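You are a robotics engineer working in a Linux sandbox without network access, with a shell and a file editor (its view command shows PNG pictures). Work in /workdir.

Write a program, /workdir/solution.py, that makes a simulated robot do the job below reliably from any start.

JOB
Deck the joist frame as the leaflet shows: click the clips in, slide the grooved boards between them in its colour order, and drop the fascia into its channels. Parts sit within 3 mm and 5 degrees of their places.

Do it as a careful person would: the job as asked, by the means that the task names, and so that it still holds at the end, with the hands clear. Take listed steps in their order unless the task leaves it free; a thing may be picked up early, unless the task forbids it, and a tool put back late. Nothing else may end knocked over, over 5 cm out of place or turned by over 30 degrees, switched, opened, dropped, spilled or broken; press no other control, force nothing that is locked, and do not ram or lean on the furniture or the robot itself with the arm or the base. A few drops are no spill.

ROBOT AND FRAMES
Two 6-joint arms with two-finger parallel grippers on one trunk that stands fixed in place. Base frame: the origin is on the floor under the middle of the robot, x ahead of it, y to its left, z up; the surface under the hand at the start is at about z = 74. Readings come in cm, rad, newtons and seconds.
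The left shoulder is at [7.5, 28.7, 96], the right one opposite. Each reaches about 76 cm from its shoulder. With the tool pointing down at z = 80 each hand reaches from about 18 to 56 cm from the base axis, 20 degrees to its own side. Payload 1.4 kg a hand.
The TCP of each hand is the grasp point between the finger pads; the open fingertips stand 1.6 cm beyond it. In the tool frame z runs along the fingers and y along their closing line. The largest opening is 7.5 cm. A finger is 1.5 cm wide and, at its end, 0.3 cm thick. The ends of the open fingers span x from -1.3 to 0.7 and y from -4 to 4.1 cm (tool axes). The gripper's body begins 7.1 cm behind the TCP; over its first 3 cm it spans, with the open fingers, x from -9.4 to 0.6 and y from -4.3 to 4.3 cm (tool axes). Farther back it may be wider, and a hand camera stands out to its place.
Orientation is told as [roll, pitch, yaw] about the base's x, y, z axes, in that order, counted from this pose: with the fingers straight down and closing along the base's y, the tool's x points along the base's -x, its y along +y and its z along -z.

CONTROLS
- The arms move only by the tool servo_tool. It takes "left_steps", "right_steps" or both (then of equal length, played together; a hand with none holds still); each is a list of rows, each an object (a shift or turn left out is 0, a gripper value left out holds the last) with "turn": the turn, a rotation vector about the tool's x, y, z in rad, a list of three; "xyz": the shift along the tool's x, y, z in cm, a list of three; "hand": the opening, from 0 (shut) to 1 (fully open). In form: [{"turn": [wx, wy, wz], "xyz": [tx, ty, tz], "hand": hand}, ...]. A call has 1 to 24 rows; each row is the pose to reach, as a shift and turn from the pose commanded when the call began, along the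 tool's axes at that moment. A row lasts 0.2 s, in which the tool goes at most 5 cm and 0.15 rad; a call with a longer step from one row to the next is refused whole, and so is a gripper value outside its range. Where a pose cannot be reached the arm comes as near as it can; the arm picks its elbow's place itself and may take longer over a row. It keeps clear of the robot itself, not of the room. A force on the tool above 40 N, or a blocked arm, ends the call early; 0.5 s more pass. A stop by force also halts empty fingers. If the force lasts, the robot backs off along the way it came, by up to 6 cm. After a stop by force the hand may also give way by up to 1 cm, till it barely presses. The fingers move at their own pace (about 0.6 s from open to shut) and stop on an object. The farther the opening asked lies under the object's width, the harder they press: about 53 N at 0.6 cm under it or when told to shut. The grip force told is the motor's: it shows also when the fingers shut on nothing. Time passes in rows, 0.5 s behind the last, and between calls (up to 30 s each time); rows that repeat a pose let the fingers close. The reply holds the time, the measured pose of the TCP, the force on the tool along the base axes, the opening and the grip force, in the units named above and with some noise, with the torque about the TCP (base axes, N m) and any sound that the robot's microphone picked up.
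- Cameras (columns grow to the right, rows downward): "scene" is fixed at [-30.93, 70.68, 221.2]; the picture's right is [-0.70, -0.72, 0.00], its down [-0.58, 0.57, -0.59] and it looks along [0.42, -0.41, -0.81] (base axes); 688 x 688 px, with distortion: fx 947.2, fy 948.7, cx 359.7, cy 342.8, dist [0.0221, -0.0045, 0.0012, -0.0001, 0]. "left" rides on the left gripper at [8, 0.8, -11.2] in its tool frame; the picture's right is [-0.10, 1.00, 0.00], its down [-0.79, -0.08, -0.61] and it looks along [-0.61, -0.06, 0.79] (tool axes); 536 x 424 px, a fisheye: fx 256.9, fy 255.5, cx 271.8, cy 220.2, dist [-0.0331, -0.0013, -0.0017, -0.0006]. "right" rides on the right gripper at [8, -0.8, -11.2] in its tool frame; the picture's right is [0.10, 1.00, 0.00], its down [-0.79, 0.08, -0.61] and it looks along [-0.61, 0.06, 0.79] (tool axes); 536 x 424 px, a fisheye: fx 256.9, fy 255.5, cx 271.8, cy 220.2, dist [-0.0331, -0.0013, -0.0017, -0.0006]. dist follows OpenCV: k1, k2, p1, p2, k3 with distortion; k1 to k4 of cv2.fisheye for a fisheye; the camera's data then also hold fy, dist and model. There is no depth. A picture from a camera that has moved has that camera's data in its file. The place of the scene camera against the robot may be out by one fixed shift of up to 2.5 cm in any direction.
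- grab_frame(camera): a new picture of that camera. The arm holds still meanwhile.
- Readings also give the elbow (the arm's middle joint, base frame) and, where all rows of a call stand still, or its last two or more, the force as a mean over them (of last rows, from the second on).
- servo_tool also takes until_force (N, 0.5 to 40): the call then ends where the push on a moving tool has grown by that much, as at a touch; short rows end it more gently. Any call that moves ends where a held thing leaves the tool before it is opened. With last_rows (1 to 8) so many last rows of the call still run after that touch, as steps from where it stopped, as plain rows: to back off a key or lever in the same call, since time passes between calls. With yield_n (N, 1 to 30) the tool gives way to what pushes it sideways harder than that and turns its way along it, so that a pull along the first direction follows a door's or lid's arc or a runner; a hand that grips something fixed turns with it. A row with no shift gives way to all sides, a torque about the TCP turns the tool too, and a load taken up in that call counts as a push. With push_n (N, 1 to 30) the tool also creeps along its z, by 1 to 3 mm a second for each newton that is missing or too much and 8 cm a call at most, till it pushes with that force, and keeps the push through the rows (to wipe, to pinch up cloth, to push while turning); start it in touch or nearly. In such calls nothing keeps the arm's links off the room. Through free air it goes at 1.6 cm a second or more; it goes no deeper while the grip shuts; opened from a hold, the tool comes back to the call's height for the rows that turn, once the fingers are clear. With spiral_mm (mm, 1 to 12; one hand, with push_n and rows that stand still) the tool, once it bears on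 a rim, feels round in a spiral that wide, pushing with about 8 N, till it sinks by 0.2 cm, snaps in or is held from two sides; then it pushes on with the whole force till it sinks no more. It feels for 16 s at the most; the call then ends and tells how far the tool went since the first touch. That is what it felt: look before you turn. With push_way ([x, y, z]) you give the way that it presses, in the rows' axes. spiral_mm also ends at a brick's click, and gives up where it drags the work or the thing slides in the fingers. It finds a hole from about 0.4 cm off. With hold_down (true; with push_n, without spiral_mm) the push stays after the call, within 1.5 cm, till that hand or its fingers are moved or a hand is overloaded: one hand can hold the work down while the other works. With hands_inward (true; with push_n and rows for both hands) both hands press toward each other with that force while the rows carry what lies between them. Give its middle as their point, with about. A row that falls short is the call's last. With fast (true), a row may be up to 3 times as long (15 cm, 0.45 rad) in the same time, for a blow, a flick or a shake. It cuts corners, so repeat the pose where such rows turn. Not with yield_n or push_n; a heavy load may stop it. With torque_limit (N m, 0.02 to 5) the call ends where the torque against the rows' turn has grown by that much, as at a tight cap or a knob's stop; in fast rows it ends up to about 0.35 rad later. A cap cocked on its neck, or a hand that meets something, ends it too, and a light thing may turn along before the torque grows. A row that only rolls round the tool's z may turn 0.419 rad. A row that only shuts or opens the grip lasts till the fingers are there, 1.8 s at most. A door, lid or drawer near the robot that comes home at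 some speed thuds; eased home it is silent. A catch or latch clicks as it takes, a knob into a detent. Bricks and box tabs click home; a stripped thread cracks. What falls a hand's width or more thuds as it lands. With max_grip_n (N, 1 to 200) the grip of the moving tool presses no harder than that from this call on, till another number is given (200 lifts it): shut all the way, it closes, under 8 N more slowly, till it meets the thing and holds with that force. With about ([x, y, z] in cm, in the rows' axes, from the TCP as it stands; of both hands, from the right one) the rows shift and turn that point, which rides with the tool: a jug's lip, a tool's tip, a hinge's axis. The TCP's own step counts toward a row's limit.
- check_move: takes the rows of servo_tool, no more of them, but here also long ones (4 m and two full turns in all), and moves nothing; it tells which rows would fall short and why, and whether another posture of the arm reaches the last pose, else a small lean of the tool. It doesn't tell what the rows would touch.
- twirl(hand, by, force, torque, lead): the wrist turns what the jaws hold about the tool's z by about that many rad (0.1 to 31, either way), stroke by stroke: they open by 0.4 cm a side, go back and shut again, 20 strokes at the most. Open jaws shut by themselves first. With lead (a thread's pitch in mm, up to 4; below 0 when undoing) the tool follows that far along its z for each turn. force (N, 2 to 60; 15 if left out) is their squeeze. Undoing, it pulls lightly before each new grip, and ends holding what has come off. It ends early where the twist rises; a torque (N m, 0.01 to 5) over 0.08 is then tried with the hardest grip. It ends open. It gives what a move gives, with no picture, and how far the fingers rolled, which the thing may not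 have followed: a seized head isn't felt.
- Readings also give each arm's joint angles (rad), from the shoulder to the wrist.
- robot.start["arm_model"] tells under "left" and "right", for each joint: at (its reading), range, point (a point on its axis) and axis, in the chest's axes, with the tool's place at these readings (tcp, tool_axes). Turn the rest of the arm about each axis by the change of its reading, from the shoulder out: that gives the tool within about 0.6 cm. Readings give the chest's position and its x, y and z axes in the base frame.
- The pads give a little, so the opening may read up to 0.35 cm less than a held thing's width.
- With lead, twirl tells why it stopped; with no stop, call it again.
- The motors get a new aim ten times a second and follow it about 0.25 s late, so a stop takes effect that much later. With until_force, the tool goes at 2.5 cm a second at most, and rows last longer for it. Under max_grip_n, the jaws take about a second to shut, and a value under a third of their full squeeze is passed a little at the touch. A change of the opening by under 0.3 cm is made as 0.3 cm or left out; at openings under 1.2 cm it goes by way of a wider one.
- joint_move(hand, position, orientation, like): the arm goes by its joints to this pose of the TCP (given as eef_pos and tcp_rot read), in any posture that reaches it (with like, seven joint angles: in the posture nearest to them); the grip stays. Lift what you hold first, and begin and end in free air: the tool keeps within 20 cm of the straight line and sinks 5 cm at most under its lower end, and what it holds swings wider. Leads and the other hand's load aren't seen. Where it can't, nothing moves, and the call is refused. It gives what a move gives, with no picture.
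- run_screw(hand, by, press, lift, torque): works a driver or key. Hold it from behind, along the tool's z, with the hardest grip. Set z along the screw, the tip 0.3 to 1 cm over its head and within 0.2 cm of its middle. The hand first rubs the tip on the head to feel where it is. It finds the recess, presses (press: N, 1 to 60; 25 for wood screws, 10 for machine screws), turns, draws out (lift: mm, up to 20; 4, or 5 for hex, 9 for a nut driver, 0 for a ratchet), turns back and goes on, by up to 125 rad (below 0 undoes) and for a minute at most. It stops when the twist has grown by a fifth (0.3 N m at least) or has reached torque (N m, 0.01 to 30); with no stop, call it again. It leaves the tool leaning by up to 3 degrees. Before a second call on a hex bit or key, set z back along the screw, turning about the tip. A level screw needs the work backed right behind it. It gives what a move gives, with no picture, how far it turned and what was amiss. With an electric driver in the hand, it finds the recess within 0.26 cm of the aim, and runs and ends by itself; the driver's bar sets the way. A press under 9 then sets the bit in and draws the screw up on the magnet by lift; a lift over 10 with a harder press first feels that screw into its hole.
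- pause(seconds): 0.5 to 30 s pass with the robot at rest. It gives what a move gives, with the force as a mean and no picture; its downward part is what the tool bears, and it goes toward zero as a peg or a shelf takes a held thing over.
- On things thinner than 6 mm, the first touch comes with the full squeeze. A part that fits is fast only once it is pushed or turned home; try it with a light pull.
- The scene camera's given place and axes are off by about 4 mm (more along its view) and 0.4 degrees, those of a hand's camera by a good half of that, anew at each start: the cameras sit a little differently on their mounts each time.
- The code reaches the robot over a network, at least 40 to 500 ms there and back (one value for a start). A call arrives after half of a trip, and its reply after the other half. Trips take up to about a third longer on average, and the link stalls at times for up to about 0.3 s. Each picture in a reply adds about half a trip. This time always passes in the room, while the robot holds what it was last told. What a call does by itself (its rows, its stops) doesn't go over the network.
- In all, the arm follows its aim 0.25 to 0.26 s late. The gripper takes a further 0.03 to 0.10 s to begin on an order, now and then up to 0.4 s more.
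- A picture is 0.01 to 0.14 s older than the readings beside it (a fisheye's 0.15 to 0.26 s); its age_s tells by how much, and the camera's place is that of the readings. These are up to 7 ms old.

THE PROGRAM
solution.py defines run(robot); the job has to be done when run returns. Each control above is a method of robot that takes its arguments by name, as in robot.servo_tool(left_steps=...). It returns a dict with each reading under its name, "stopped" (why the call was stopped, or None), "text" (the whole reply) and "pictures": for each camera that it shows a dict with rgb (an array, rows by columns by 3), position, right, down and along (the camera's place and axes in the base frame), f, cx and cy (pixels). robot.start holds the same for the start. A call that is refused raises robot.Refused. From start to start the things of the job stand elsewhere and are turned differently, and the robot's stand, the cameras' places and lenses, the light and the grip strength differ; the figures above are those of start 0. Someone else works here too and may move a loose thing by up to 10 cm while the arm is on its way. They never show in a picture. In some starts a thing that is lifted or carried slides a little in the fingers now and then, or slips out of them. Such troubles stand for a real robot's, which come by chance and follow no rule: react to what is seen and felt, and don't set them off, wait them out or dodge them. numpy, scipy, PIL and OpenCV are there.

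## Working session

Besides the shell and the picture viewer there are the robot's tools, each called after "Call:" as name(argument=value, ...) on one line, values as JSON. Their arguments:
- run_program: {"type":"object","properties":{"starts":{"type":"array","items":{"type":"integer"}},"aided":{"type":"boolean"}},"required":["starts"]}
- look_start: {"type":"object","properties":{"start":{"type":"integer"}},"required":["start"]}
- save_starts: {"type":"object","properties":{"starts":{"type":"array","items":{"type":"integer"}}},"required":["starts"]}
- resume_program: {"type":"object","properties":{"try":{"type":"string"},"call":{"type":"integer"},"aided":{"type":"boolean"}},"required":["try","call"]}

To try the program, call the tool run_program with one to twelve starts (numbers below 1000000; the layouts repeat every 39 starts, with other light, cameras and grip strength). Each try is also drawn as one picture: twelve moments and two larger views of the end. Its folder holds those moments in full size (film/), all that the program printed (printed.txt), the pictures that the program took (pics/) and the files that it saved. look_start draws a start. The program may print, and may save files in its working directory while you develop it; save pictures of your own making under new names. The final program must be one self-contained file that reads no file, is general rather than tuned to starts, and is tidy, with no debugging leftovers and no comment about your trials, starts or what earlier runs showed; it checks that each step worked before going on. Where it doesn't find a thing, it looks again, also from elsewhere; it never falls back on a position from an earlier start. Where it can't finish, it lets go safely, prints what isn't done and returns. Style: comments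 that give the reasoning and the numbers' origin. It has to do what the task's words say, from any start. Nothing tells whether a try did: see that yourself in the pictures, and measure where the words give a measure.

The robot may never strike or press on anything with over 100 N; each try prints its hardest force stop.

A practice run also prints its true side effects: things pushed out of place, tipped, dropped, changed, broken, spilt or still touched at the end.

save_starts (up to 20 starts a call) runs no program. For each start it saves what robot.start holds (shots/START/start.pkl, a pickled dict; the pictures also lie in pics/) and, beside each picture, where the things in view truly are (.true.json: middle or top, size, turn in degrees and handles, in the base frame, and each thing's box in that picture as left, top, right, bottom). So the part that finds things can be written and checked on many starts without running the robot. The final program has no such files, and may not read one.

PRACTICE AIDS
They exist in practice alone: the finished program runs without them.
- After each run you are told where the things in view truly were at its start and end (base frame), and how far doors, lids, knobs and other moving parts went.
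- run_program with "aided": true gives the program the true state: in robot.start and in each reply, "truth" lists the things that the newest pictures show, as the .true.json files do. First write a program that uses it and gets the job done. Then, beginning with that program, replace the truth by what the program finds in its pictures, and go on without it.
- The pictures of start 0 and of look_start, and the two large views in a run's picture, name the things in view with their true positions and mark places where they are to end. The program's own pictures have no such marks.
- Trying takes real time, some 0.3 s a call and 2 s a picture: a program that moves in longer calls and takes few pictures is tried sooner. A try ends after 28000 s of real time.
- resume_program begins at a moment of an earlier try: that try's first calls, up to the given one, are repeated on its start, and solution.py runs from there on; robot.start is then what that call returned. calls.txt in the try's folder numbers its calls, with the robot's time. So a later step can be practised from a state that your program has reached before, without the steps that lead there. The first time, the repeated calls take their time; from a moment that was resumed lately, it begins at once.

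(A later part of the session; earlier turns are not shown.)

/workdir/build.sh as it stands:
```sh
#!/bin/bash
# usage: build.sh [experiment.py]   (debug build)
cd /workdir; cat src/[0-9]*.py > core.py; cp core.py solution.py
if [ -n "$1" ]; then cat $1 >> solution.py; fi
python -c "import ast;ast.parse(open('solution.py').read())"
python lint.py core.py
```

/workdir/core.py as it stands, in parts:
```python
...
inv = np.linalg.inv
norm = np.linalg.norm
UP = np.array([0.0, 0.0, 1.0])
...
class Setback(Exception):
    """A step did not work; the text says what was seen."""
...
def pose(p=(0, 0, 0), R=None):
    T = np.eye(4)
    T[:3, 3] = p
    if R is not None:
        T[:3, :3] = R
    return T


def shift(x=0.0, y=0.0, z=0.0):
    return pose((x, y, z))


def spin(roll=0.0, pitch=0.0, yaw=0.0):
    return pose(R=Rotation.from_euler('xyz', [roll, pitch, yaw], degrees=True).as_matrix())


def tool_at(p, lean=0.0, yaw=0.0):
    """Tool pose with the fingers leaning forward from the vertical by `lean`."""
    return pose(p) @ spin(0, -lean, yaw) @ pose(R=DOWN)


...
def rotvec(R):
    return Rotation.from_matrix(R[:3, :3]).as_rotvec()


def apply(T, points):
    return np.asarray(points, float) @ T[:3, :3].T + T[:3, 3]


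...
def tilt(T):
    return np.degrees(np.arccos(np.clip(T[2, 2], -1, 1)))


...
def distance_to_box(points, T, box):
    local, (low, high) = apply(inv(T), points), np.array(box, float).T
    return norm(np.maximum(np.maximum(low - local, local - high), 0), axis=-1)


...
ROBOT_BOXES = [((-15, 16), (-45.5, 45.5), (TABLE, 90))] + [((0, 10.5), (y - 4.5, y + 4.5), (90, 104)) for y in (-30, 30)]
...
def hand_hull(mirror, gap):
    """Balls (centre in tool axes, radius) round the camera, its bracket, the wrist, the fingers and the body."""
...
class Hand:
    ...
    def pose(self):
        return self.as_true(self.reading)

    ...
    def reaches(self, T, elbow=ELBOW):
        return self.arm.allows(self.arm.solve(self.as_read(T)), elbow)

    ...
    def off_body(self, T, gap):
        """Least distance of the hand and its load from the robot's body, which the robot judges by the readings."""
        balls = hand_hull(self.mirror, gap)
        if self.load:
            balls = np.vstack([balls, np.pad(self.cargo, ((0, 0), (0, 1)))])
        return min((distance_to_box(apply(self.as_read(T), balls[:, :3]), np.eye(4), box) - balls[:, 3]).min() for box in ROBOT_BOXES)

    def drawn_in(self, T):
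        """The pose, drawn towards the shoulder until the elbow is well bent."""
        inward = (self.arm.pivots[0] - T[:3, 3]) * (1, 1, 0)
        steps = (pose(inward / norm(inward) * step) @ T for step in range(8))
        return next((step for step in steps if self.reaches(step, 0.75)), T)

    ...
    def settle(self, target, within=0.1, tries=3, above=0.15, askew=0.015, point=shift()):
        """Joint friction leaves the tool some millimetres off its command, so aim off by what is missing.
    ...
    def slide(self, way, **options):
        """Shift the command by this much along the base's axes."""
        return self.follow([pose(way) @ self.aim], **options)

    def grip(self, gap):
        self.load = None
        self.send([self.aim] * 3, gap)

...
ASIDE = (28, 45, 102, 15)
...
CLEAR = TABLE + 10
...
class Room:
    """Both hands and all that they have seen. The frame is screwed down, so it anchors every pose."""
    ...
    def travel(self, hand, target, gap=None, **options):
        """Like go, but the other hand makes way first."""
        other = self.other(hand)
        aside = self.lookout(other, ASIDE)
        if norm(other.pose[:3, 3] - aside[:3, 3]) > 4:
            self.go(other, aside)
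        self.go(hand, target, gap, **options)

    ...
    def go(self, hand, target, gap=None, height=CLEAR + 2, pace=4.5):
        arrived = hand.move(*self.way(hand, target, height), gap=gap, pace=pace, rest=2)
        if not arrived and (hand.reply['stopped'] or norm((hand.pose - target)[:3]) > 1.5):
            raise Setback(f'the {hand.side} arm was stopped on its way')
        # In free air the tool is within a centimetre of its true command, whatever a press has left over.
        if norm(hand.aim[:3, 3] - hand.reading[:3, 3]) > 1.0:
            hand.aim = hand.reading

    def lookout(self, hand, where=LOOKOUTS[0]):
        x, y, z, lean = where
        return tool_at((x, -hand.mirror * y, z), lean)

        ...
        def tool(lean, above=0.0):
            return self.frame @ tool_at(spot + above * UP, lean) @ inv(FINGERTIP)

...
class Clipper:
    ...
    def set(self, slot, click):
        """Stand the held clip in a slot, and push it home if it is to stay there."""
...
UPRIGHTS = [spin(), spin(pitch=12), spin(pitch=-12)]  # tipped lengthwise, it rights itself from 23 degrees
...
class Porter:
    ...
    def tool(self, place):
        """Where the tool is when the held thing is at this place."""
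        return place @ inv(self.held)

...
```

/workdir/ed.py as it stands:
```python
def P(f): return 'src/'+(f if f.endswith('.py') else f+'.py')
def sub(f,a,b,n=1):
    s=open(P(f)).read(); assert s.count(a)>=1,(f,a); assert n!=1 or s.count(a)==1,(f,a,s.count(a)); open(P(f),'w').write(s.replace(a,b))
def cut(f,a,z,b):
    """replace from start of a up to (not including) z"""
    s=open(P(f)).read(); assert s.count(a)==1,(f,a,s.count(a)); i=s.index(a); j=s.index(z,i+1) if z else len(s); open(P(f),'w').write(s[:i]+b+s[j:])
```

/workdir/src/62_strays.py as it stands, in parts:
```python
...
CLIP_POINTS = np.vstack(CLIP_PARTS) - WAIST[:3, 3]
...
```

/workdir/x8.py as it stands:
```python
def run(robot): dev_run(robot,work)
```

```bash
cd /workdir && T=runs/072_start287/trace.txt; grep -B2 "^Setback: the .* arm was stopped" $T | grep -v "^--\|Setback" | cut -c1-270 | head -14; grep -n "check_move" src/*.py x*.py | head; grep -h "out of reach" runs/06[5-9]*/trace.txt runs/07*/trace.txt | sed 's/.*row [0-9]*: //; s/; short.*//' | sort | uniq -c; cat runs/072_start287/film/../calls.txt | wc -l
```

```text
   l t=322.6 n=15 at [ 27.98  45.1  102.17] lag [-0.02  0.1   0.17] F [-0.9 -1.1 -0.1] gap 7.51/0  
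   r t=327.7 n=24 at [19.67  8.82 87.56] lag [0.46 0.04 2.56] F [-2.9 -1.6  0.5] gap 4.0/0  ["right hand out of reach, approached as far as the arm can: row 21 (row 21: the arm would meet the robot's body; short by 0.4 cm and 0.0 rad)"]
!GLEAN [-24.   4.  -4.] 74 left 4 False [ -0.  33. -31.] [74]
   l t=611.1 n=18 at [19.41  9.32 87.43] lag [0.12 0.58 2.43] F [0.2 0.5 0.5] gap 4.0/0  ["left hand out of reach, approached as far as the arm can: row 15 (row 15: the arm would meet the robot's body; short by 0.9 cm and 0.0 rad)"]
   l t=659.1 n=14 at [ 27.91  45.01 101.96] lag [-0.09  0.01 -0.04] F [-0.6 -1.1 -0.3] gap 7.51/0  
   r t=664.2 n=24 at [19.14  8.34 87.45] lag [-0.18 -0.51  2.45] F [-0.6 -0.7  0.6] gap 4.0/0  ["right hand out of reach, approached as far as the arm can: row 21 (row 21: the arm would meet the robot's body; short by 0.9 cm and 0.0 rad)"]
   r t=693.2 n=23 at [ 27.78 -44.78 101.7 ] lag [-0.22  0.22 -0.3 ] F [-0.2  0.5 -0.9] gap 7.51/0  
   l t=697.1 n=18 at [19.27  8.83 87.86] lag [-0.14  0.21  2.86] F [-0.8  0.4  0.8] gap 4.0/0  ["left hand out of reach, approached as far as the arm can: row 15 (row 15: the arm would meet the robot's body; short by 1.3 cm and 0.0 rad)"]
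   l t=750.3 n=16 at [ 28.03  44.76 101.69] lag [ 0.03 -0.24 -0.31] F [ 0.3 -0.4 -0.7] gap 7.51/0  
   r t=755.3 n=24 at [19.45  8.85 87.09] lag [0.06 0.15 2.09] F [ 0.8 -0.1 -0.2] gap 4.0/0  ["right hand out of reach, approached as far as the arm can: row 21 (row 21: the arm would meet the robot's body; short by 0.5 cm and 0.0 rad)"]
!GLEAN [-24.   4.  -4.] 74 left 4 False [ -0.  33. -34.] [74]
   l t=785.4 n=24 at [19.3   8.42 87.65] lag [ 0.03 -0.29  2.65] F [-3.   3.4  0. ] gap 4.0/0  ["left hand out of reach, approached as far as the arm can: row 21 (row 21: the arm would meet the robot's body; short by 1.3 cm and 0.0 rad)"]
x11.py:5:        try: r=robot.check_move(**{hand.side+'_steps':[{'xyz':step[:3,3].tolist(),'turn':rotvec(step).tolist(),'hand':gap/7.5}]})
     15 the arm would meet the robot's body
397
```

View /workdir/runs/072_start287/film.png

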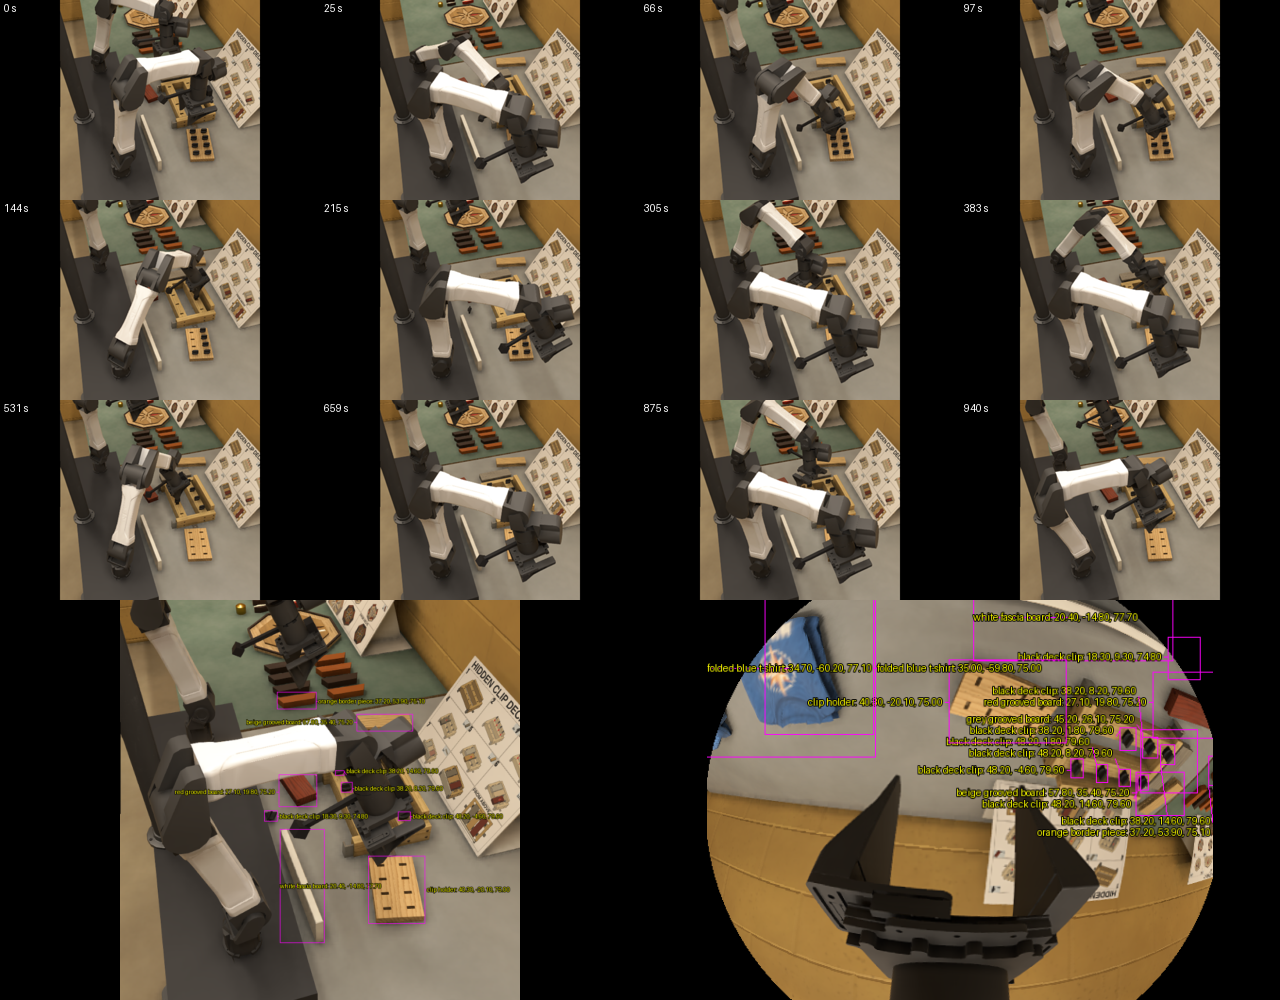

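```bash
cd /workdir && cat x11.py; cat > x12.py <<'E'
def run(robot):
    room=Room(robot); hand=room.left
    room.go(room.right, room.lookout(room.right, ASIDE))
    for gap,lean,yaw,z in [(4,-33,-34,76),(4,-33,0,76),(1.7,-33,0,76),(4,-33,-60,76),(4,-15,0,76),(4,0,-90,76),(4,10,-90,76),(4,-15,-90,76),(1.7,30,-90,78.5),(1.7,30,-120,78.5),(4,30,-120,76),(4,30,-150,76),(7.5,-20,0,84),(7.5,-20,0,88),(7.5,-20,0,91),(0,-33,0,76)]:
        room.go(hand, tool_at((30,9,z+6),lean,yaw), gap, height=95) if z<0 else None
        hand.grip(gap)
        def ok(x):
            T=tool_at((x,9,z),lean,yaw); rows=[]
            for A in (tool_at((32,9,100),lean,yaw),tool_at((32,9,z),lean,yaw),T):
                step=inv(hand.aim)@A
                rows.append({'xyz':step[:3,3].tolist(),'turn':rotvec(step).tolist(),'hand':gap/7.5})
            t=robot.check_move(left_steps=rows)['text']
            return 'body' not in t, t
        lo,hi=12,32
        if not ok(hi)[0]: print(gap,lean,yaw,z,'never',ok(hi)[1][:150]); continue
        for _ in range(7):
            mid=(lo+hi)/2
            if ok(mid)[0]: hi=mid
            else: lo=mid
        T=tool_at((hi,9,z),lean,yaw); balls=hand_hull(hand.mirror,gap)
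        d=np.min([distance_to_box(apply(T,balls[:,:3]),np.eye(4),box)-balls[:,3] for box in ROBOT_BOXES],0)
        print(f'@ gap {gap} lean {lean} yaw {yaw} z {z}: x {hi:.1f} off_body {d.min():.1f} ball {balls[d.argmin()]}',file=sys.stderr)
_run=run
def run(robot):
    import io
    out=sys.stdout; buf=io.StringIO(); sys.stdout=io.StringIO(); err=sys.stderr; sys.stderr=buf
    try: _run(robot)
    finally: txt=sys.stdout.getvalue(); sys.stdout=out; sys.stderr=err; print(buf.getvalue()); print('\n'.join(l for l in txt.split('\n') if 'never' in l))
E
./build.sh x12.py
```

```text
def run(robot):
    room=Room(robot)
    def ok(hand,T,gap=6.9):
        step=inv(hand.aim)@T
        try: r=robot.check_move(**{hand.side+'_steps':[{'xyz':step[:3,3].tolist(),'turn':rotvec(step).tolist(),'hand':gap/7.5}]})
        except robot.Refused as e: return 'R',str(e)
        t=r['text']
        return ('B' if 'body' in t else 'x' if 'short' in t and 'no row' not in t.lower() else '.'),t
    room.withdraw()
    h=room.right
    print(ok(h,h.aim)[1][:300]); print(ok(h,tool_at((18,-28,92),30))[1][:500])
    print('j1 \\ j2 -0.3..-1.0')
    for j1 in (-0.9,-0.6,-0.3,0,0.3,0.6,0.9,1.2):
        s=''
        for j2 in np.arange(-0.3,-1.01,-0.1):
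            s+=ok(h,h.arm.forward(np.array([j1,j2,2.2,0.9,1.57,j1]))[0])[0]
        print(j1,s)
    for hand in room.hands:
        print(hand.side,'x 16..22')
        for yaw in (90,-90):
            for lean in (0,20):
                out=[]
                for roll in (0,10,20):
                    s=''
                    for x in range(16,23):
                        T=pose((x,19.5*(1 if hand is room.left else 0.3),75.8))@spin(pitch=roll)@tool_at((0,0,0),lean,yaw)
                        s+=ok(hand,T)[0] if hand.reaches(T) else 'o'
                    out.append(s)
                print(yaw,lean,out)
```

Call:
run_program(starts=[287], aided=true)

```text
start 287: the program ran to its end; ended at 73 s after 145 calls; force stops 0; side effects: none; picture: runs/073_start287/film.png
truly, at the start (base frame, cm): grey grooved board middle [45.2, 26.1, 75.2], turned -90.0 degrees; beige grooved board middle [57.8, 35.4, 75.2], turned -102.0 degrees; red grooved board middle [27.1, 19.8, 75.2], turned 11.0 degrees; white fascia board middle [20.4, -14.8, 77.7], turned -87.0 degrees; black deck clip middle [40.1, -14.4, 76.6], turned -104.0 degrees; black deck clip middle [39.2, -18.1, 76.6], turned -104.0 degrees; black deck clip middle [38.3, -21.8, 76.6], turned -104.0 degrees; black deck clip middle [37.4, -25.5, 76.6], turned -104.0 degrees; black deck clip middle [44.9, -15.6, 76.6], turned -104.0 degrees; black deck clip middle [44.0, -19.3, 76.6], turned -104.0 degrees; black deck clip middle [43.1, -23.0, 76.6], turned -104.0 degrees; black deck clip middle [42.3, -26.7, 76.6], turned -104.0 degrees; clip holder middle [41.2, -20.5, 75.0], turned -104.0 degrees; deck leaflet middle [71.8, 3.8, 87.3], turned -90.0 degrees; folded blue t-shirt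 middle [34.7, -60.2, 77.1], turned -89.0 degrees; folded blue t-shirt middle [35.0, -59.8, 75.0], turned -91.0 degrees
truly, at the end (base frame, cm): grey grooved board middle [45.2, 26.1, 75.2], turned -90.0 degrees; beige grooved board middle [57.8, 35.4, 75.2], turned -102.0 degrees; red grooved board middle [27.1, 19.8, 75.2], turned 11.0 degrees; white fascia board middle [20.4, -14.8, 77.7], turned -87.0 degrees; black deck clip middle [40.1, -14.4, 76.6], turned -104.0 degrees; black deck clip middle [39.2, -18.1, 76.6], turned -104.0 degrees; black deck clip middle [38.3, -21.8, 76.6], turned -104.0 degrees; black deck clip middle [37.4, -25.5, 76.6], turned -104.0 degrees; black deck clip middle [44.9, -15.6, 76.6], turned -104.0 degrees; black deck clip middle [44.0, -19.3, 76.6], turned -104.0 degrees; black deck clip middle [43.1, -23.0, 76.6], turned -104.0 degrees; black deck clip middle [42.3, -26.7, 76.6], turned -104.0 degrees; folded blue t-shirt middle [34.7, -60.2, 77.1], turned -89.0 degrees; folded blue t-shirt middle [35.0, -59.8, 75.0], turned -91.0 degrees; clip holder middle [41.2, -20.5, 75.0], turned -104.0 degrees; deck leaflet middle [71.8, 3.8, 87.3], turned -90.0 degrees
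@ gap 4 lean -33 yaw -34 z 76: x 12.2 off_body -1.2 ball [-0.6 -3.2 -5.5  1.2]
@ gap 4 lean -33 yaw 0 z 76: x 12.2 off_body -1.2 ball [-0.6 -3.2 -5.5  1.2]
@ gap 1.7 lean -33 yaw 0 z 76: x 12.2 off_body -1.2 ball [-0.6  -2.05 -5.5   1.2 ]
@ gap 4 lean -33 yaw -60 z 76: x 12.2 off_body -1.2 ball [-0.6 -3.2 -5.5  1.2]
@ gap 4 lean -15 yaw 0 z 76: x 12.2 off_body -1.8 ball [  8.8   0.7 -12.3   2. ]
@ gap 4 lean 0 yaw -90 z 76: x 21.1 off_body 0.6 ball [-8.4 -3.3 -8.   1.2]
@ gap 4 lean 10 yaw -90 z 76: x 21.1 off_body 0.6 ball [-8.4 -3.3 -8.   1.2]
@ gap 4 lean -15 yaw -90 z 76: x 12.2 off_body -1.8 ball [  8.8   0.7 -12.3   2. ]
@ gap 1.7 lean 30 yaw -90 z 78.5: x 20.0 off_body -0.5 ball [-8.4 -3.3 -8.   1.2]
@ gap 1.7 lean 30 yaw -120 z 78.5: x 20.6 off_body -1.1 ball [-8.4 -3.3 -8.   1.2]
@ gap 4 lean 30 yaw -120 z 76: x 22.6 off_body 0.9 ball [-8.4 -3.3 -8.   1.2]
@ gap 4 lean 30 yaw -150 z 76: x 12.2 off_body -1.2 ball [-0.6 -3.2 -5.5  1.2]
@ gap 7.5 lean -20 yaw 0 z 84: x 12.2 off_body -1.2 ball [-0.6  -4.95 -5.5   1.2 ]
@ gap 7.5 lean -20 yaw 0 z 88: x 12.2 off_body -0.4 ball [ 0.2  -4.15 -1.2   0.4 ]
@ gap 7.5 lean -20 yaw 0 z 91: x 12.2 off_body -0.1 ball [ 0.   -3.9   1.3   0.15]
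@ gap 0 lean -33 yaw 0 z 76: x 12.2 off_body -1.2 ball [-0.6 -1.2 -5.5  1.2]
```

```bash
cd /workdir && cat > x12.py <<'E'
def run(robot):
    import io
    out=sys.stdout; sys.stdout=io.StringIO()
    room=Room(robot); hand=room.left
    room.go(room.right, room.lookout(room.right, ASIDE))
    first=True
    for gap,lean,yaw,z in [(4,-33,-34,76),(4,-33,-34,86),(4,-33,0,76),(1.7,-33,0,76),(4,-33,-60,76),(4,-15,0,76),(4,-15,-90,76),(4,30,-150,76),(7.5,-20,0,84),(7.5,-20,0,88),(7.5,-20,0,91),(0,-33,0,76)]:
        room.go(hand, tool_at((26,9,92),lean,yaw), gap, height=92)
        def ok(x):
            step=inv(hand.aim)@tool_at((x,9,z),lean,yaw)
            t=robot.check_move(left_steps=[{'xyz':step[:3,3].tolist(),'turn':rotvec(step).tolist(),'hand':gap/7.5}])['text']
            return t
        s=''; hi=None
        for x in np.arange(24,14,-0.5):
            t=ok(x)
            if first and x in (24,15): print(t[:400],file=out)
            if 'body' in t or 'short by' in t: break
            hi=x
        first=False
        if hi is None: print(gap,lean,yaw,z,'never',t[:150],file=out); continue
        T=tool_at((hi,9,z),lean,yaw); balls=hand_hull(hand.mirror,gap)
        d=np.min([distance_to_box(apply(T,balls[:,:3]),np.eye(4),box)-balls[:,3] for box in ROBOT_BOXES],0)
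        print(f'@ gap {gap} lean {lean} yaw {yaw} z {z}: x {hi:.1f} off_body {d.min():.1f} ball {balls[d.argmin()]}', 'body' in t, file=out)
    sys.stdout=out
E
./build.sh x12.py
```

```text
(no output)
```

Call:
run_program(starts=[287], aided=true)

```text
start 287: the program crashed; ended at 7 s after 3 calls; force stops 0; side effects: none; picture: runs/074_start287/film.png
truly, at the start (base frame, cm): grey grooved board middle [45.2, 26.1, 75.2], turned -90.0 degrees; beige grooved board middle [57.8, 35.4, 75.2], turned -102.0 degrees; red grooved board middle [27.1, 19.8, 75.2], turned 11.0 degrees; white fascia board middle [20.4, -14.8, 77.7], turned -87.0 degrees; black deck clip middle [40.1, -14.4, 76.6], turned -104.0 degrees; black deck clip middle [39.2, -18.1, 76.6], turned -104.0 degrees; black deck clip middle [38.3, -21.8, 76.6], turned -104.0 degrees; black deck clip middle [37.4, -25.5, 76.6], turned -104.0 degrees; black deck clip middle [44.9, -15.6, 76.6], turned -104.0 degrees; black deck clip middle [44.0, -19.3, 76.6], turned -104.0 degrees; black deck clip middle [43.1, -23.0, 76.6], turned -104.0 degrees; black deck clip middle [42.3, -26.7, 76.6], turned -104.0 degrees; clip holder middle [41.2, -20.5, 75.0], turned -104.0 degrees; deck leaflet middle [71.8, 3.8, 87.3], turned -90.0 degrees; folded blue t-shirt middle [34.7, -60.2, 77.1], turned -89.0 degrees; folded blue t-shirt middle [35.0, -59.8, 75.0], turned -91.0 degrees
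truly, at the end (base frame, cm): grey grooved board middle [45.2, 26.1, 75.2], turned -90.0 degrees; beige grooved board middle [57.8, 35.4, 75.2], turned -102.0 degrees; red grooved board middle [27.1, 19.8, 75.2], turned 11.0 degrees; white fascia board middle [20.4, -14.8, 77.7], turned -87.0 degrees; black deck clip middle [40.1, -14.4, 76.6], turned -104.0 degrees; black deck clip middle [39.2, -18.1, 76.6], turned -104.0 degrees; black deck clip middle [38.3, -21.8, 76.6], turned -104.0 degrees; black deck clip middle [37.4, -25.5, 76.6], turned -104.0 degrees; black deck clip middle [44.9, -15.6, 76.6], turned -104.0 degrees; black deck clip middle [44.0, -19.3, 76.6], turned -104.0 degrees; black deck clip middle [43.1, -23.0, 76.6], turned -104.0 degrees; black deck clip middle [42.3, -26.7, 76.6], turned -104.0 degrees; folded blue t-shirt middle [34.7, -60.2, 77.1], turned -89.0 degrees; folded blue t-shirt middle [35.0, -59.8, 75.0], turned -91.0 degrees; clip holder middle [41.2, -20.5, 75.0], turned -104.0 degrees; deck leaflet middle [71.8, 3.8, 87.3], turned -90.0 degrees
Traceback (most recent call last):
  File "solution.py", line 2776, in run
    room.go(hand, tool_at((26,9,92),lean,yaw), gap, height=92)
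    ~~~~~~~^^^^^^^^^^^^^^^^^^^^^^^^^^^^^^^^^^^^^^^^^^^^^^^^^^^
  File "solution.py", line 1014, in go
    raise Setback(f'the {hand.side} arm was stopped on its way')
<run_path>.Setback: the left arm was stopped on its way
```

```bash
cd /workdir && cat > x12.py <<'E'
def run(robot):
    import io
    out=sys.stdout; sys.stdout=io.StringIO()
    room=Room(robot); hand=room.left
    room.go(room.right, room.lookout(room.right, ASIDE))
    room.go(hand, tool_at((26,9,88),0), 4, height=88)
    seen=set()
    print('x from 24 down to 15; . ok, B body, x other; lower case o: my model says off_body<1',file=out)
    for gap,lean,yaw,z in [(4,-33,-34,76),(4,-33,-34,86),(4,-33,0,76),(4,-33,0,86),(4,-33,-60,76),(4,-15,0,76),(4,-15,0,86),(4,-15,-90,76),(4,30,-150,76),(4,-20,0,88),(4,-20,0,91),(4,-20,0,94)]:
        s=m=''
        for x in np.arange(24,14.9,-0.75):
            T=tool_at((x,9,z),lean,yaw); step=inv(hand.aim)@T
            t=robot.check_move(left_steps=[{'xyz':step[:3,3].tolist(),'turn':rotvec(step).tolist(),'hand':gap/7.5}])['text']
            key=re.sub(r'[-\d.]+','#',t)[:160]
            if key not in seen: seen.add(key); print('  ',t[:220].replace('\n',' / '),file=out)
            s+='B' if 'body' in t else 'x' if 'short by' in t else '.'
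            m+='x' if not hand.reaches(T) else 'B' if hand.off_body(T,gap)<1 else '.'
        print(gap,lean,yaw,z,s,m,file=out)
    sys.stdout=out
E
./build.sh x12.py
```

```text
(no output)
```

Call:
run_program(starts=[287], aided=true)

```text
start 287: the program ran to its end; ended at 60 s after 158 calls; force stops 0; side effects: none; picture: runs/075_start287/film.png
truly, at the start (base frame, cm): grey grooved board middle [45.2, 26.1, 75.2], turned -90.0 degrees; beige grooved board middle [57.8, 35.4, 75.2], turned -102.0 degrees; red grooved board middle [27.1, 19.8, 75.2], turned 11.0 degrees; white fascia board middle [20.4, -14.8, 77.7], turned -87.0 degrees; black deck clip middle [40.1, -14.4, 76.6], turned -104.0 degrees; black deck clip middle [39.2, -18.1, 76.6], turned -104.0 degrees; black deck clip middle [38.3, -21.8, 76.6], turned -104.0 degrees; black deck clip middle [37.4, -25.5, 76.6], turned -104.0 degrees; black deck clip middle [44.9, -15.6, 76.6], turned -104.0 degrees; black deck clip middle [44.0, -19.3, 76.6], turned -104.0 degrees; black deck clip middle [43.1, -23.0, 76.6], turned -104.0 degrees; black deck clip middle [42.3, -26.7, 76.6], turned -104.0 degrees; clip holder middle [41.2, -20.5, 75.0], turned -104.0 degrees; deck leaflet middle [71.8, 3.8, 87.3], turned -90.0 degrees; folded blue t-shirt middle [34.7, -60.2, 77.1], turned -89.0 degrees; folded blue t-shirt middle [35.0, -59.8, 75.0], turned -91.0 degrees
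truly, at the end (base frame, cm): grey grooved board middle [45.2, 26.1, 75.2], turned -90.0 degrees; beige grooved board middle [57.8, 35.4, 75.2], turned -102.0 degrees; red grooved board middle [27.1, 19.8, 75.2], turned 11.0 degrees; white fascia board middle [20.4, -14.8, 77.7], turned -87.0 degrees; black deck clip middle [40.1, -14.4, 76.6], turned -104.0 degrees; black deck clip middle [39.2, -18.1, 76.6], turned -104.0 degrees; black deck clip middle [38.3, -21.8, 76.6], turned -104.0 degrees; black deck clip middle [37.4, -25.5, 76.6], turned -104.0 degrees; black deck clip middle [44.9, -15.6, 76.6], turned -104.0 degrees; black deck clip middle [44.0, -19.3, 76.6], turned -104.0 degrees; black deck clip middle [43.1, -23.0, 76.6], turned -104.0 degrees; black deck clip middle [42.3, -26.7, 76.6], turned -104.0 degrees; folded blue t-shirt middle [34.7, -60.2, 77.1], turned -89.0 degrees; folded blue t-shirt middle [35.0, -59.8, 75.0], turned -91.0 degrees; clip holder middle [41.2, -20.5, 75.0], turned -104.0 degrees
x from 24 down to 15; . ok, B body, x other; lower case o: my model says off_body<1
   every row is in reach
   left hand would fall short: row 1 (row 1: the arm would meet the robot's body; short by 1.6 cm and 0.087 rad; no clear posture reaches the last pose from here; it does with the tool turned by [-0.017, 0.244, 0.105] rad a
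4 -33 -34 76 ..........BBB .......BBBBBB
   left hand would fall short: row 1 (row 1: the arm would meet the robot's body; short by 0.8 cm and 0.07 rad; no clear posture reaches the last pose from here)
4 -33 -34 86 ........BBBBB .......BBBBBB
4 -33 0 76 ............. .......BBBBBB
4 -33 0 86 .........BBBB .........BBBB
4 -33 -60 76 .......BBBBBB .......BBBBBB
4 -15 0 76 ...........BB BBBBBBBBBBBBB
4 -15 0 86 ..........BBB .........BBBB
4 -15 -90 76 .....BBBBBBBB ....BBBBBBBBB
4 30 -150 76 ..BBBBBBBBBBB ..BBBBBBBBBBB
4 -20 0 88 ............. .........BBBB
4 -20 0 91 ............. .........BBBB
4 -20 0 94 ............. .............
```

```bash
cd /workdir && python3 - <<'E'
from ed import sub
sub('62_strays',"""        held, high = inv(tool) @ T, max(4, CLEAR + 1 - tool[2, 3])
        self.room.travel(hand, hand.drawn_in(shift(z=high) @ tool), gap, height=CLEAR + 4)
        for above, slack in ((high, 1.2), (2.5, 0.5), (1.8, 0.3)):
            hand.settle(shift(z=above) @ T @ inv(held), 0.2, 2, 0.4)
            if (hand.pose @ held - T)[2, 3] > above + 1.2:
                hand.slide(high * UP, pace=1.5)
""","""        held, high = inv(tool) @ T, max(4, CLEAR + 1 - tool[2, 3]) * UP
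        high[0] = max(0, 3.5 - hand.off_body(pose(high) @ tool, gap))  # the robot keeps further off its platform's upper edge
        self.room.travel(hand, hand.drawn_in(pose(high) @ tool), gap, height=CLEAR + 4)
        for above, slack in ((high, 1.2), (2.5 * UP, 0.5), (1.8 * UP, 0.3)):
            hand.settle(pose(above) @ T @ inv(held), 0.2, 2, 0.4)
            if (hand.pose @ held - T)[2, 3] > above[2] + 1.2:
                hand.slide(high, pace=1.5)
""")
sub('62_strays',"""            hand.slide(high * UP, pace=1.5)
            raise Setback('the fingers missed the fallen clip')""","""            hand.slide(high, pace=1.5)
            raise Setback('the fingers missed the fallen clip')""")
sub('62_strays',"""        hand.slide(high * UP, pace=1.5)

""","""        hand.slide(high, pace=1.5)

""")
sub('62_strays',"""        options = [(cost + 0.05 * norm(spot - room.frame[:3, 3]), pose(spot - apply(rest, CLIP_POINTS)[:, 2].min() * UP) @ spin(yaw=yaw) @ rest)
                   for cost, rest in rests if cost < np.inf for spot in spots for yaw in range(0, 360, 30)]
""","""        # Near the frame, which guides the hand; but it may topple, and close to the robot few holds reach it.
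        costs = 0.05 * norm(spots - room.frame[:3, 3], axis=1) + 0.5 * np.maximum(0, 29 - spots[:, 0])
        options = [(cost + further, pose(spot - apply(rest, CLIP_POINTS)[:, 2].min() * UP) @ spin(yaw=yaw) @ rest)
                   for cost, rest in rests if cost < np.inf for further, spot in zip(costs, spots) for yaw in range(0, 360, 30)]
""")
E
grep -n "high" src/62_strays.py | cut -c1-150; ls x*.py; grep -l "GLEAN\|gleaner" x*.py; T=runs/072_start284/trace.txt; n=$(grep -n '^PUT' $T | head -1 | cut -d: -f1); sed -n "${n},$((n+12))p" $T | grep -v "   pic" | cut -c1-170;  T=runs/072_start285/trace.txt; n=$(grep -n '^PUT' $T | head -1 | cut -d: -f1); sed -n "${n},$((n+12))p" $T | grep -v "   pic" | cut -c1-170
```

```text
243:        held, high = inv(tool) @ T, max(4, CLEAR + 1 - tool[2, 3]) * UP
244:        high[0] = max(0, 3.5 - hand.off_body(pose(high) @ tool, gap))  # the robot keeps further off its platform's upper edge
245:        self.room.travel(hand, hand.drawn_in(pose(high) @ tool), gap, height=CLEAR + 4)
246:        for above, slack in ((high, 1.2), (2.5 * UP, 0.5), (1.8 * UP, 0.3)):
249:                hand.slide(high, pace=1.5)
260:            hand.slide(high, pace=1.5)
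264:        hand.slide(high, pace=1.5)
x10.py
x11.py
x12.py
x13.py
x14.py
x15.py
x16.py
x17.py
x18.py
x3.py
x4.py
x5.py
x6.py
x7.py
x8.py
x9.py
x18.py
PUT 10.861949846094157 [-18.     0.    -2.45] [-0.   12.    0.32] | [39.42 -4.79 78.65] [ -0.29 -38.27  -0.27]
   r t=167.7 n=14 at [39.26 -4.77 83.79] lag [-0.16  0.03  0.14] F [-0.6  0.  -0.2] gap 0.56/51  
   frame 0.94/221 offset [-0.34  0.5   0.33] twist [ 1.72 -0.8   0.33]
   r t=169.8 n=5 at [39.31 -4.85 80.58] lag [-0.27 -0.02  0.06] F [ 0.8  2.3 -1.8] gap 0.56/51  
   frame 0.84/184 offset [-0.4   0.6   0.29] twist [ 1.67 -0.8   0.64]
   r t=171.6 n=2 at [39.5  -4.76 79.69] lag [-0.19  0.02  0.1 ] F [0.  0.2 0.3] gap 0.56/51  
   r t=173.7 n=7 at [39.59 -4.7  78.63] lag [-0.1   0.08  0.47] F [-1.6 -1.2  3.7] gap 0.56/51  
   r t=175.2 n=3 at [39.45 -4.78 78.22] lag [-0.24 -0.    0.06] F [-1.1  0.3  0.1] gap 1.96/0  
   r t=178.0 n=11 at [39.43 -4.88 83.7 ] lag [-0.26 -0.1  -0.46] F [ 1.  -0.5 -1.1] gap 1.96/0  
   r t=182.1 n=13 at [ 30.88 -26.97 101.78] lag [-0.12  0.03 -0.22] F [-0.9  0.7 -1.8] gap 1.96/0  
   r t=183.7 n=3 at [ 30.82 -26.92 101.89] lag [-0.18  0.08 -0.11] F [-0.2 -0.2  0.5] gap 7.5/0  
PUT 10.033539542964235 [-18.    -0.    -2.45] [-0.   12.    0.07] | [35.06  4.88 78.58] [  0.17 -17.99   0.01]
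   l t=379.2 n=12 at [35.2   4.76 84.06] lag [ 0.14 -0.13  0.48] F [0.3 0.4 1. ] gap 0.56/50  
   frame 0.93/154 offset [ 0.49  1.5  -0.59] twist [ 3.85  3.6  -1.6 ]
   l t=381.5 n=6 at [35.25  5.   80.67] lag [ 0.33 -0.01  0.57] F [0.3 0.2 1.1] gap 0.56/50  
   frame 0.91/119 offset [ 0.53  1.55 -0.64] twist [ 3.75  3.49 -1.65]
   l t=383.3 n=3 at [35.05  4.82 79.53] lag [ 0.33 -0.06  0.51] F [0.5 0.6 0.3] gap 0.56/50  
   l t=385.5 n=7 at [35.07  4.79 78.53] lag [ 0.35 -0.09  0.86] F [-0.5  0.9  3.8] gap 0.56/50  
   l t=387.0 n=3 at [34.94  4.87 78.13] lag [ 0.22 -0.01  0.46] F [ 0.5 -0.7  0.1] gap 1.95/0  
   l t=390.0 n=11 at [34.89  4.97 83.55] lag [ 0.17  0.09 -0.12] F [ 0.7  0.3 -1.7] gap 1.95/0  
   l t=393.8 n=13 at [ 31.06  26.84 102.04] lag [ 0.06 -0.16  0.04] F [ 0.6 -0.8 -1.6] gap 1.95/0  
   l t=395.6 n=3 at [ 31.    26.83 102.18] lag [-0.   -0.17  0.18] F [ 0.2 -0.8  0. ] gap 7.5/0  
```

```bash
cd /workdir && python3 - <<'E'
from ed import sub
sub('62_strays',"10 * (tilt(rest) > 45), rest) for rest in UPRIGHTS","min(10, tilt(rest) / 7), rest) for rest in UPRIGHTS")
E
cat x18.py; ./build.sh x8.py
```

```text
def drop(c, slot, frac, height):
    room = c.room
    source, hand, lean, target = c.route(slot); c.take(source, hand, lean)
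    a = hand.pose; b = c.slot_pose(target) @ shift(z=4.5) @ inv(c.held); b = shift(4 * (frac > .7) * (1 if target[0] < 0 else -1)) @ b
    T = between(a, b, frac); T[2, 3] = height
    before = between(a, b, max(0, frac - .1)); before[2, 3] = height
    room.travel(hand, before, height=height); hand.load = None
    hand.send([hand.as_read(between(before, T, p)) for p in (.25, .5, .75, 1)], 3.5); hand.grip(3.5)
def job(room):
    room.survey(); n = int(os.getcwd().split('_start')[-1]); rng = np.random.default_rng(n); c = Clipper(room)
    for slot, frac in zip(SLOTS[4:], rng.permutation([1, rng.uniform(.4, .9), rng.uniform(0, .3)])):
        try: drop(c, slot, frac, 88 if frac > .3 else rng.uniform(83, 87))
        except Setback as e: print('!drop', e); continue
        c.hand.look(); t0 = room.left.robot.t
        print('!DROP', [(*apply(inv(room.frame), t["centre"]).round().astype(int).tolist(), round(t["tilt"])) for t in LOG[-1]['truth'] if t['name'] == 'black deck clip' and min(abs(t['centre'][2] - z) for z in (76.6, 79.6)) + t['tilt'] > .3])
        persist(room, functools.partial(c.fit, slot), c.gleaner, 3)
        print('!->', c.gleaner.spot is None and slot in room.clicked, round(room.left.robot.t - t0))
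        if c.gleaner.spot is not None: break
def run(robot): dev_run(robot, job)
```

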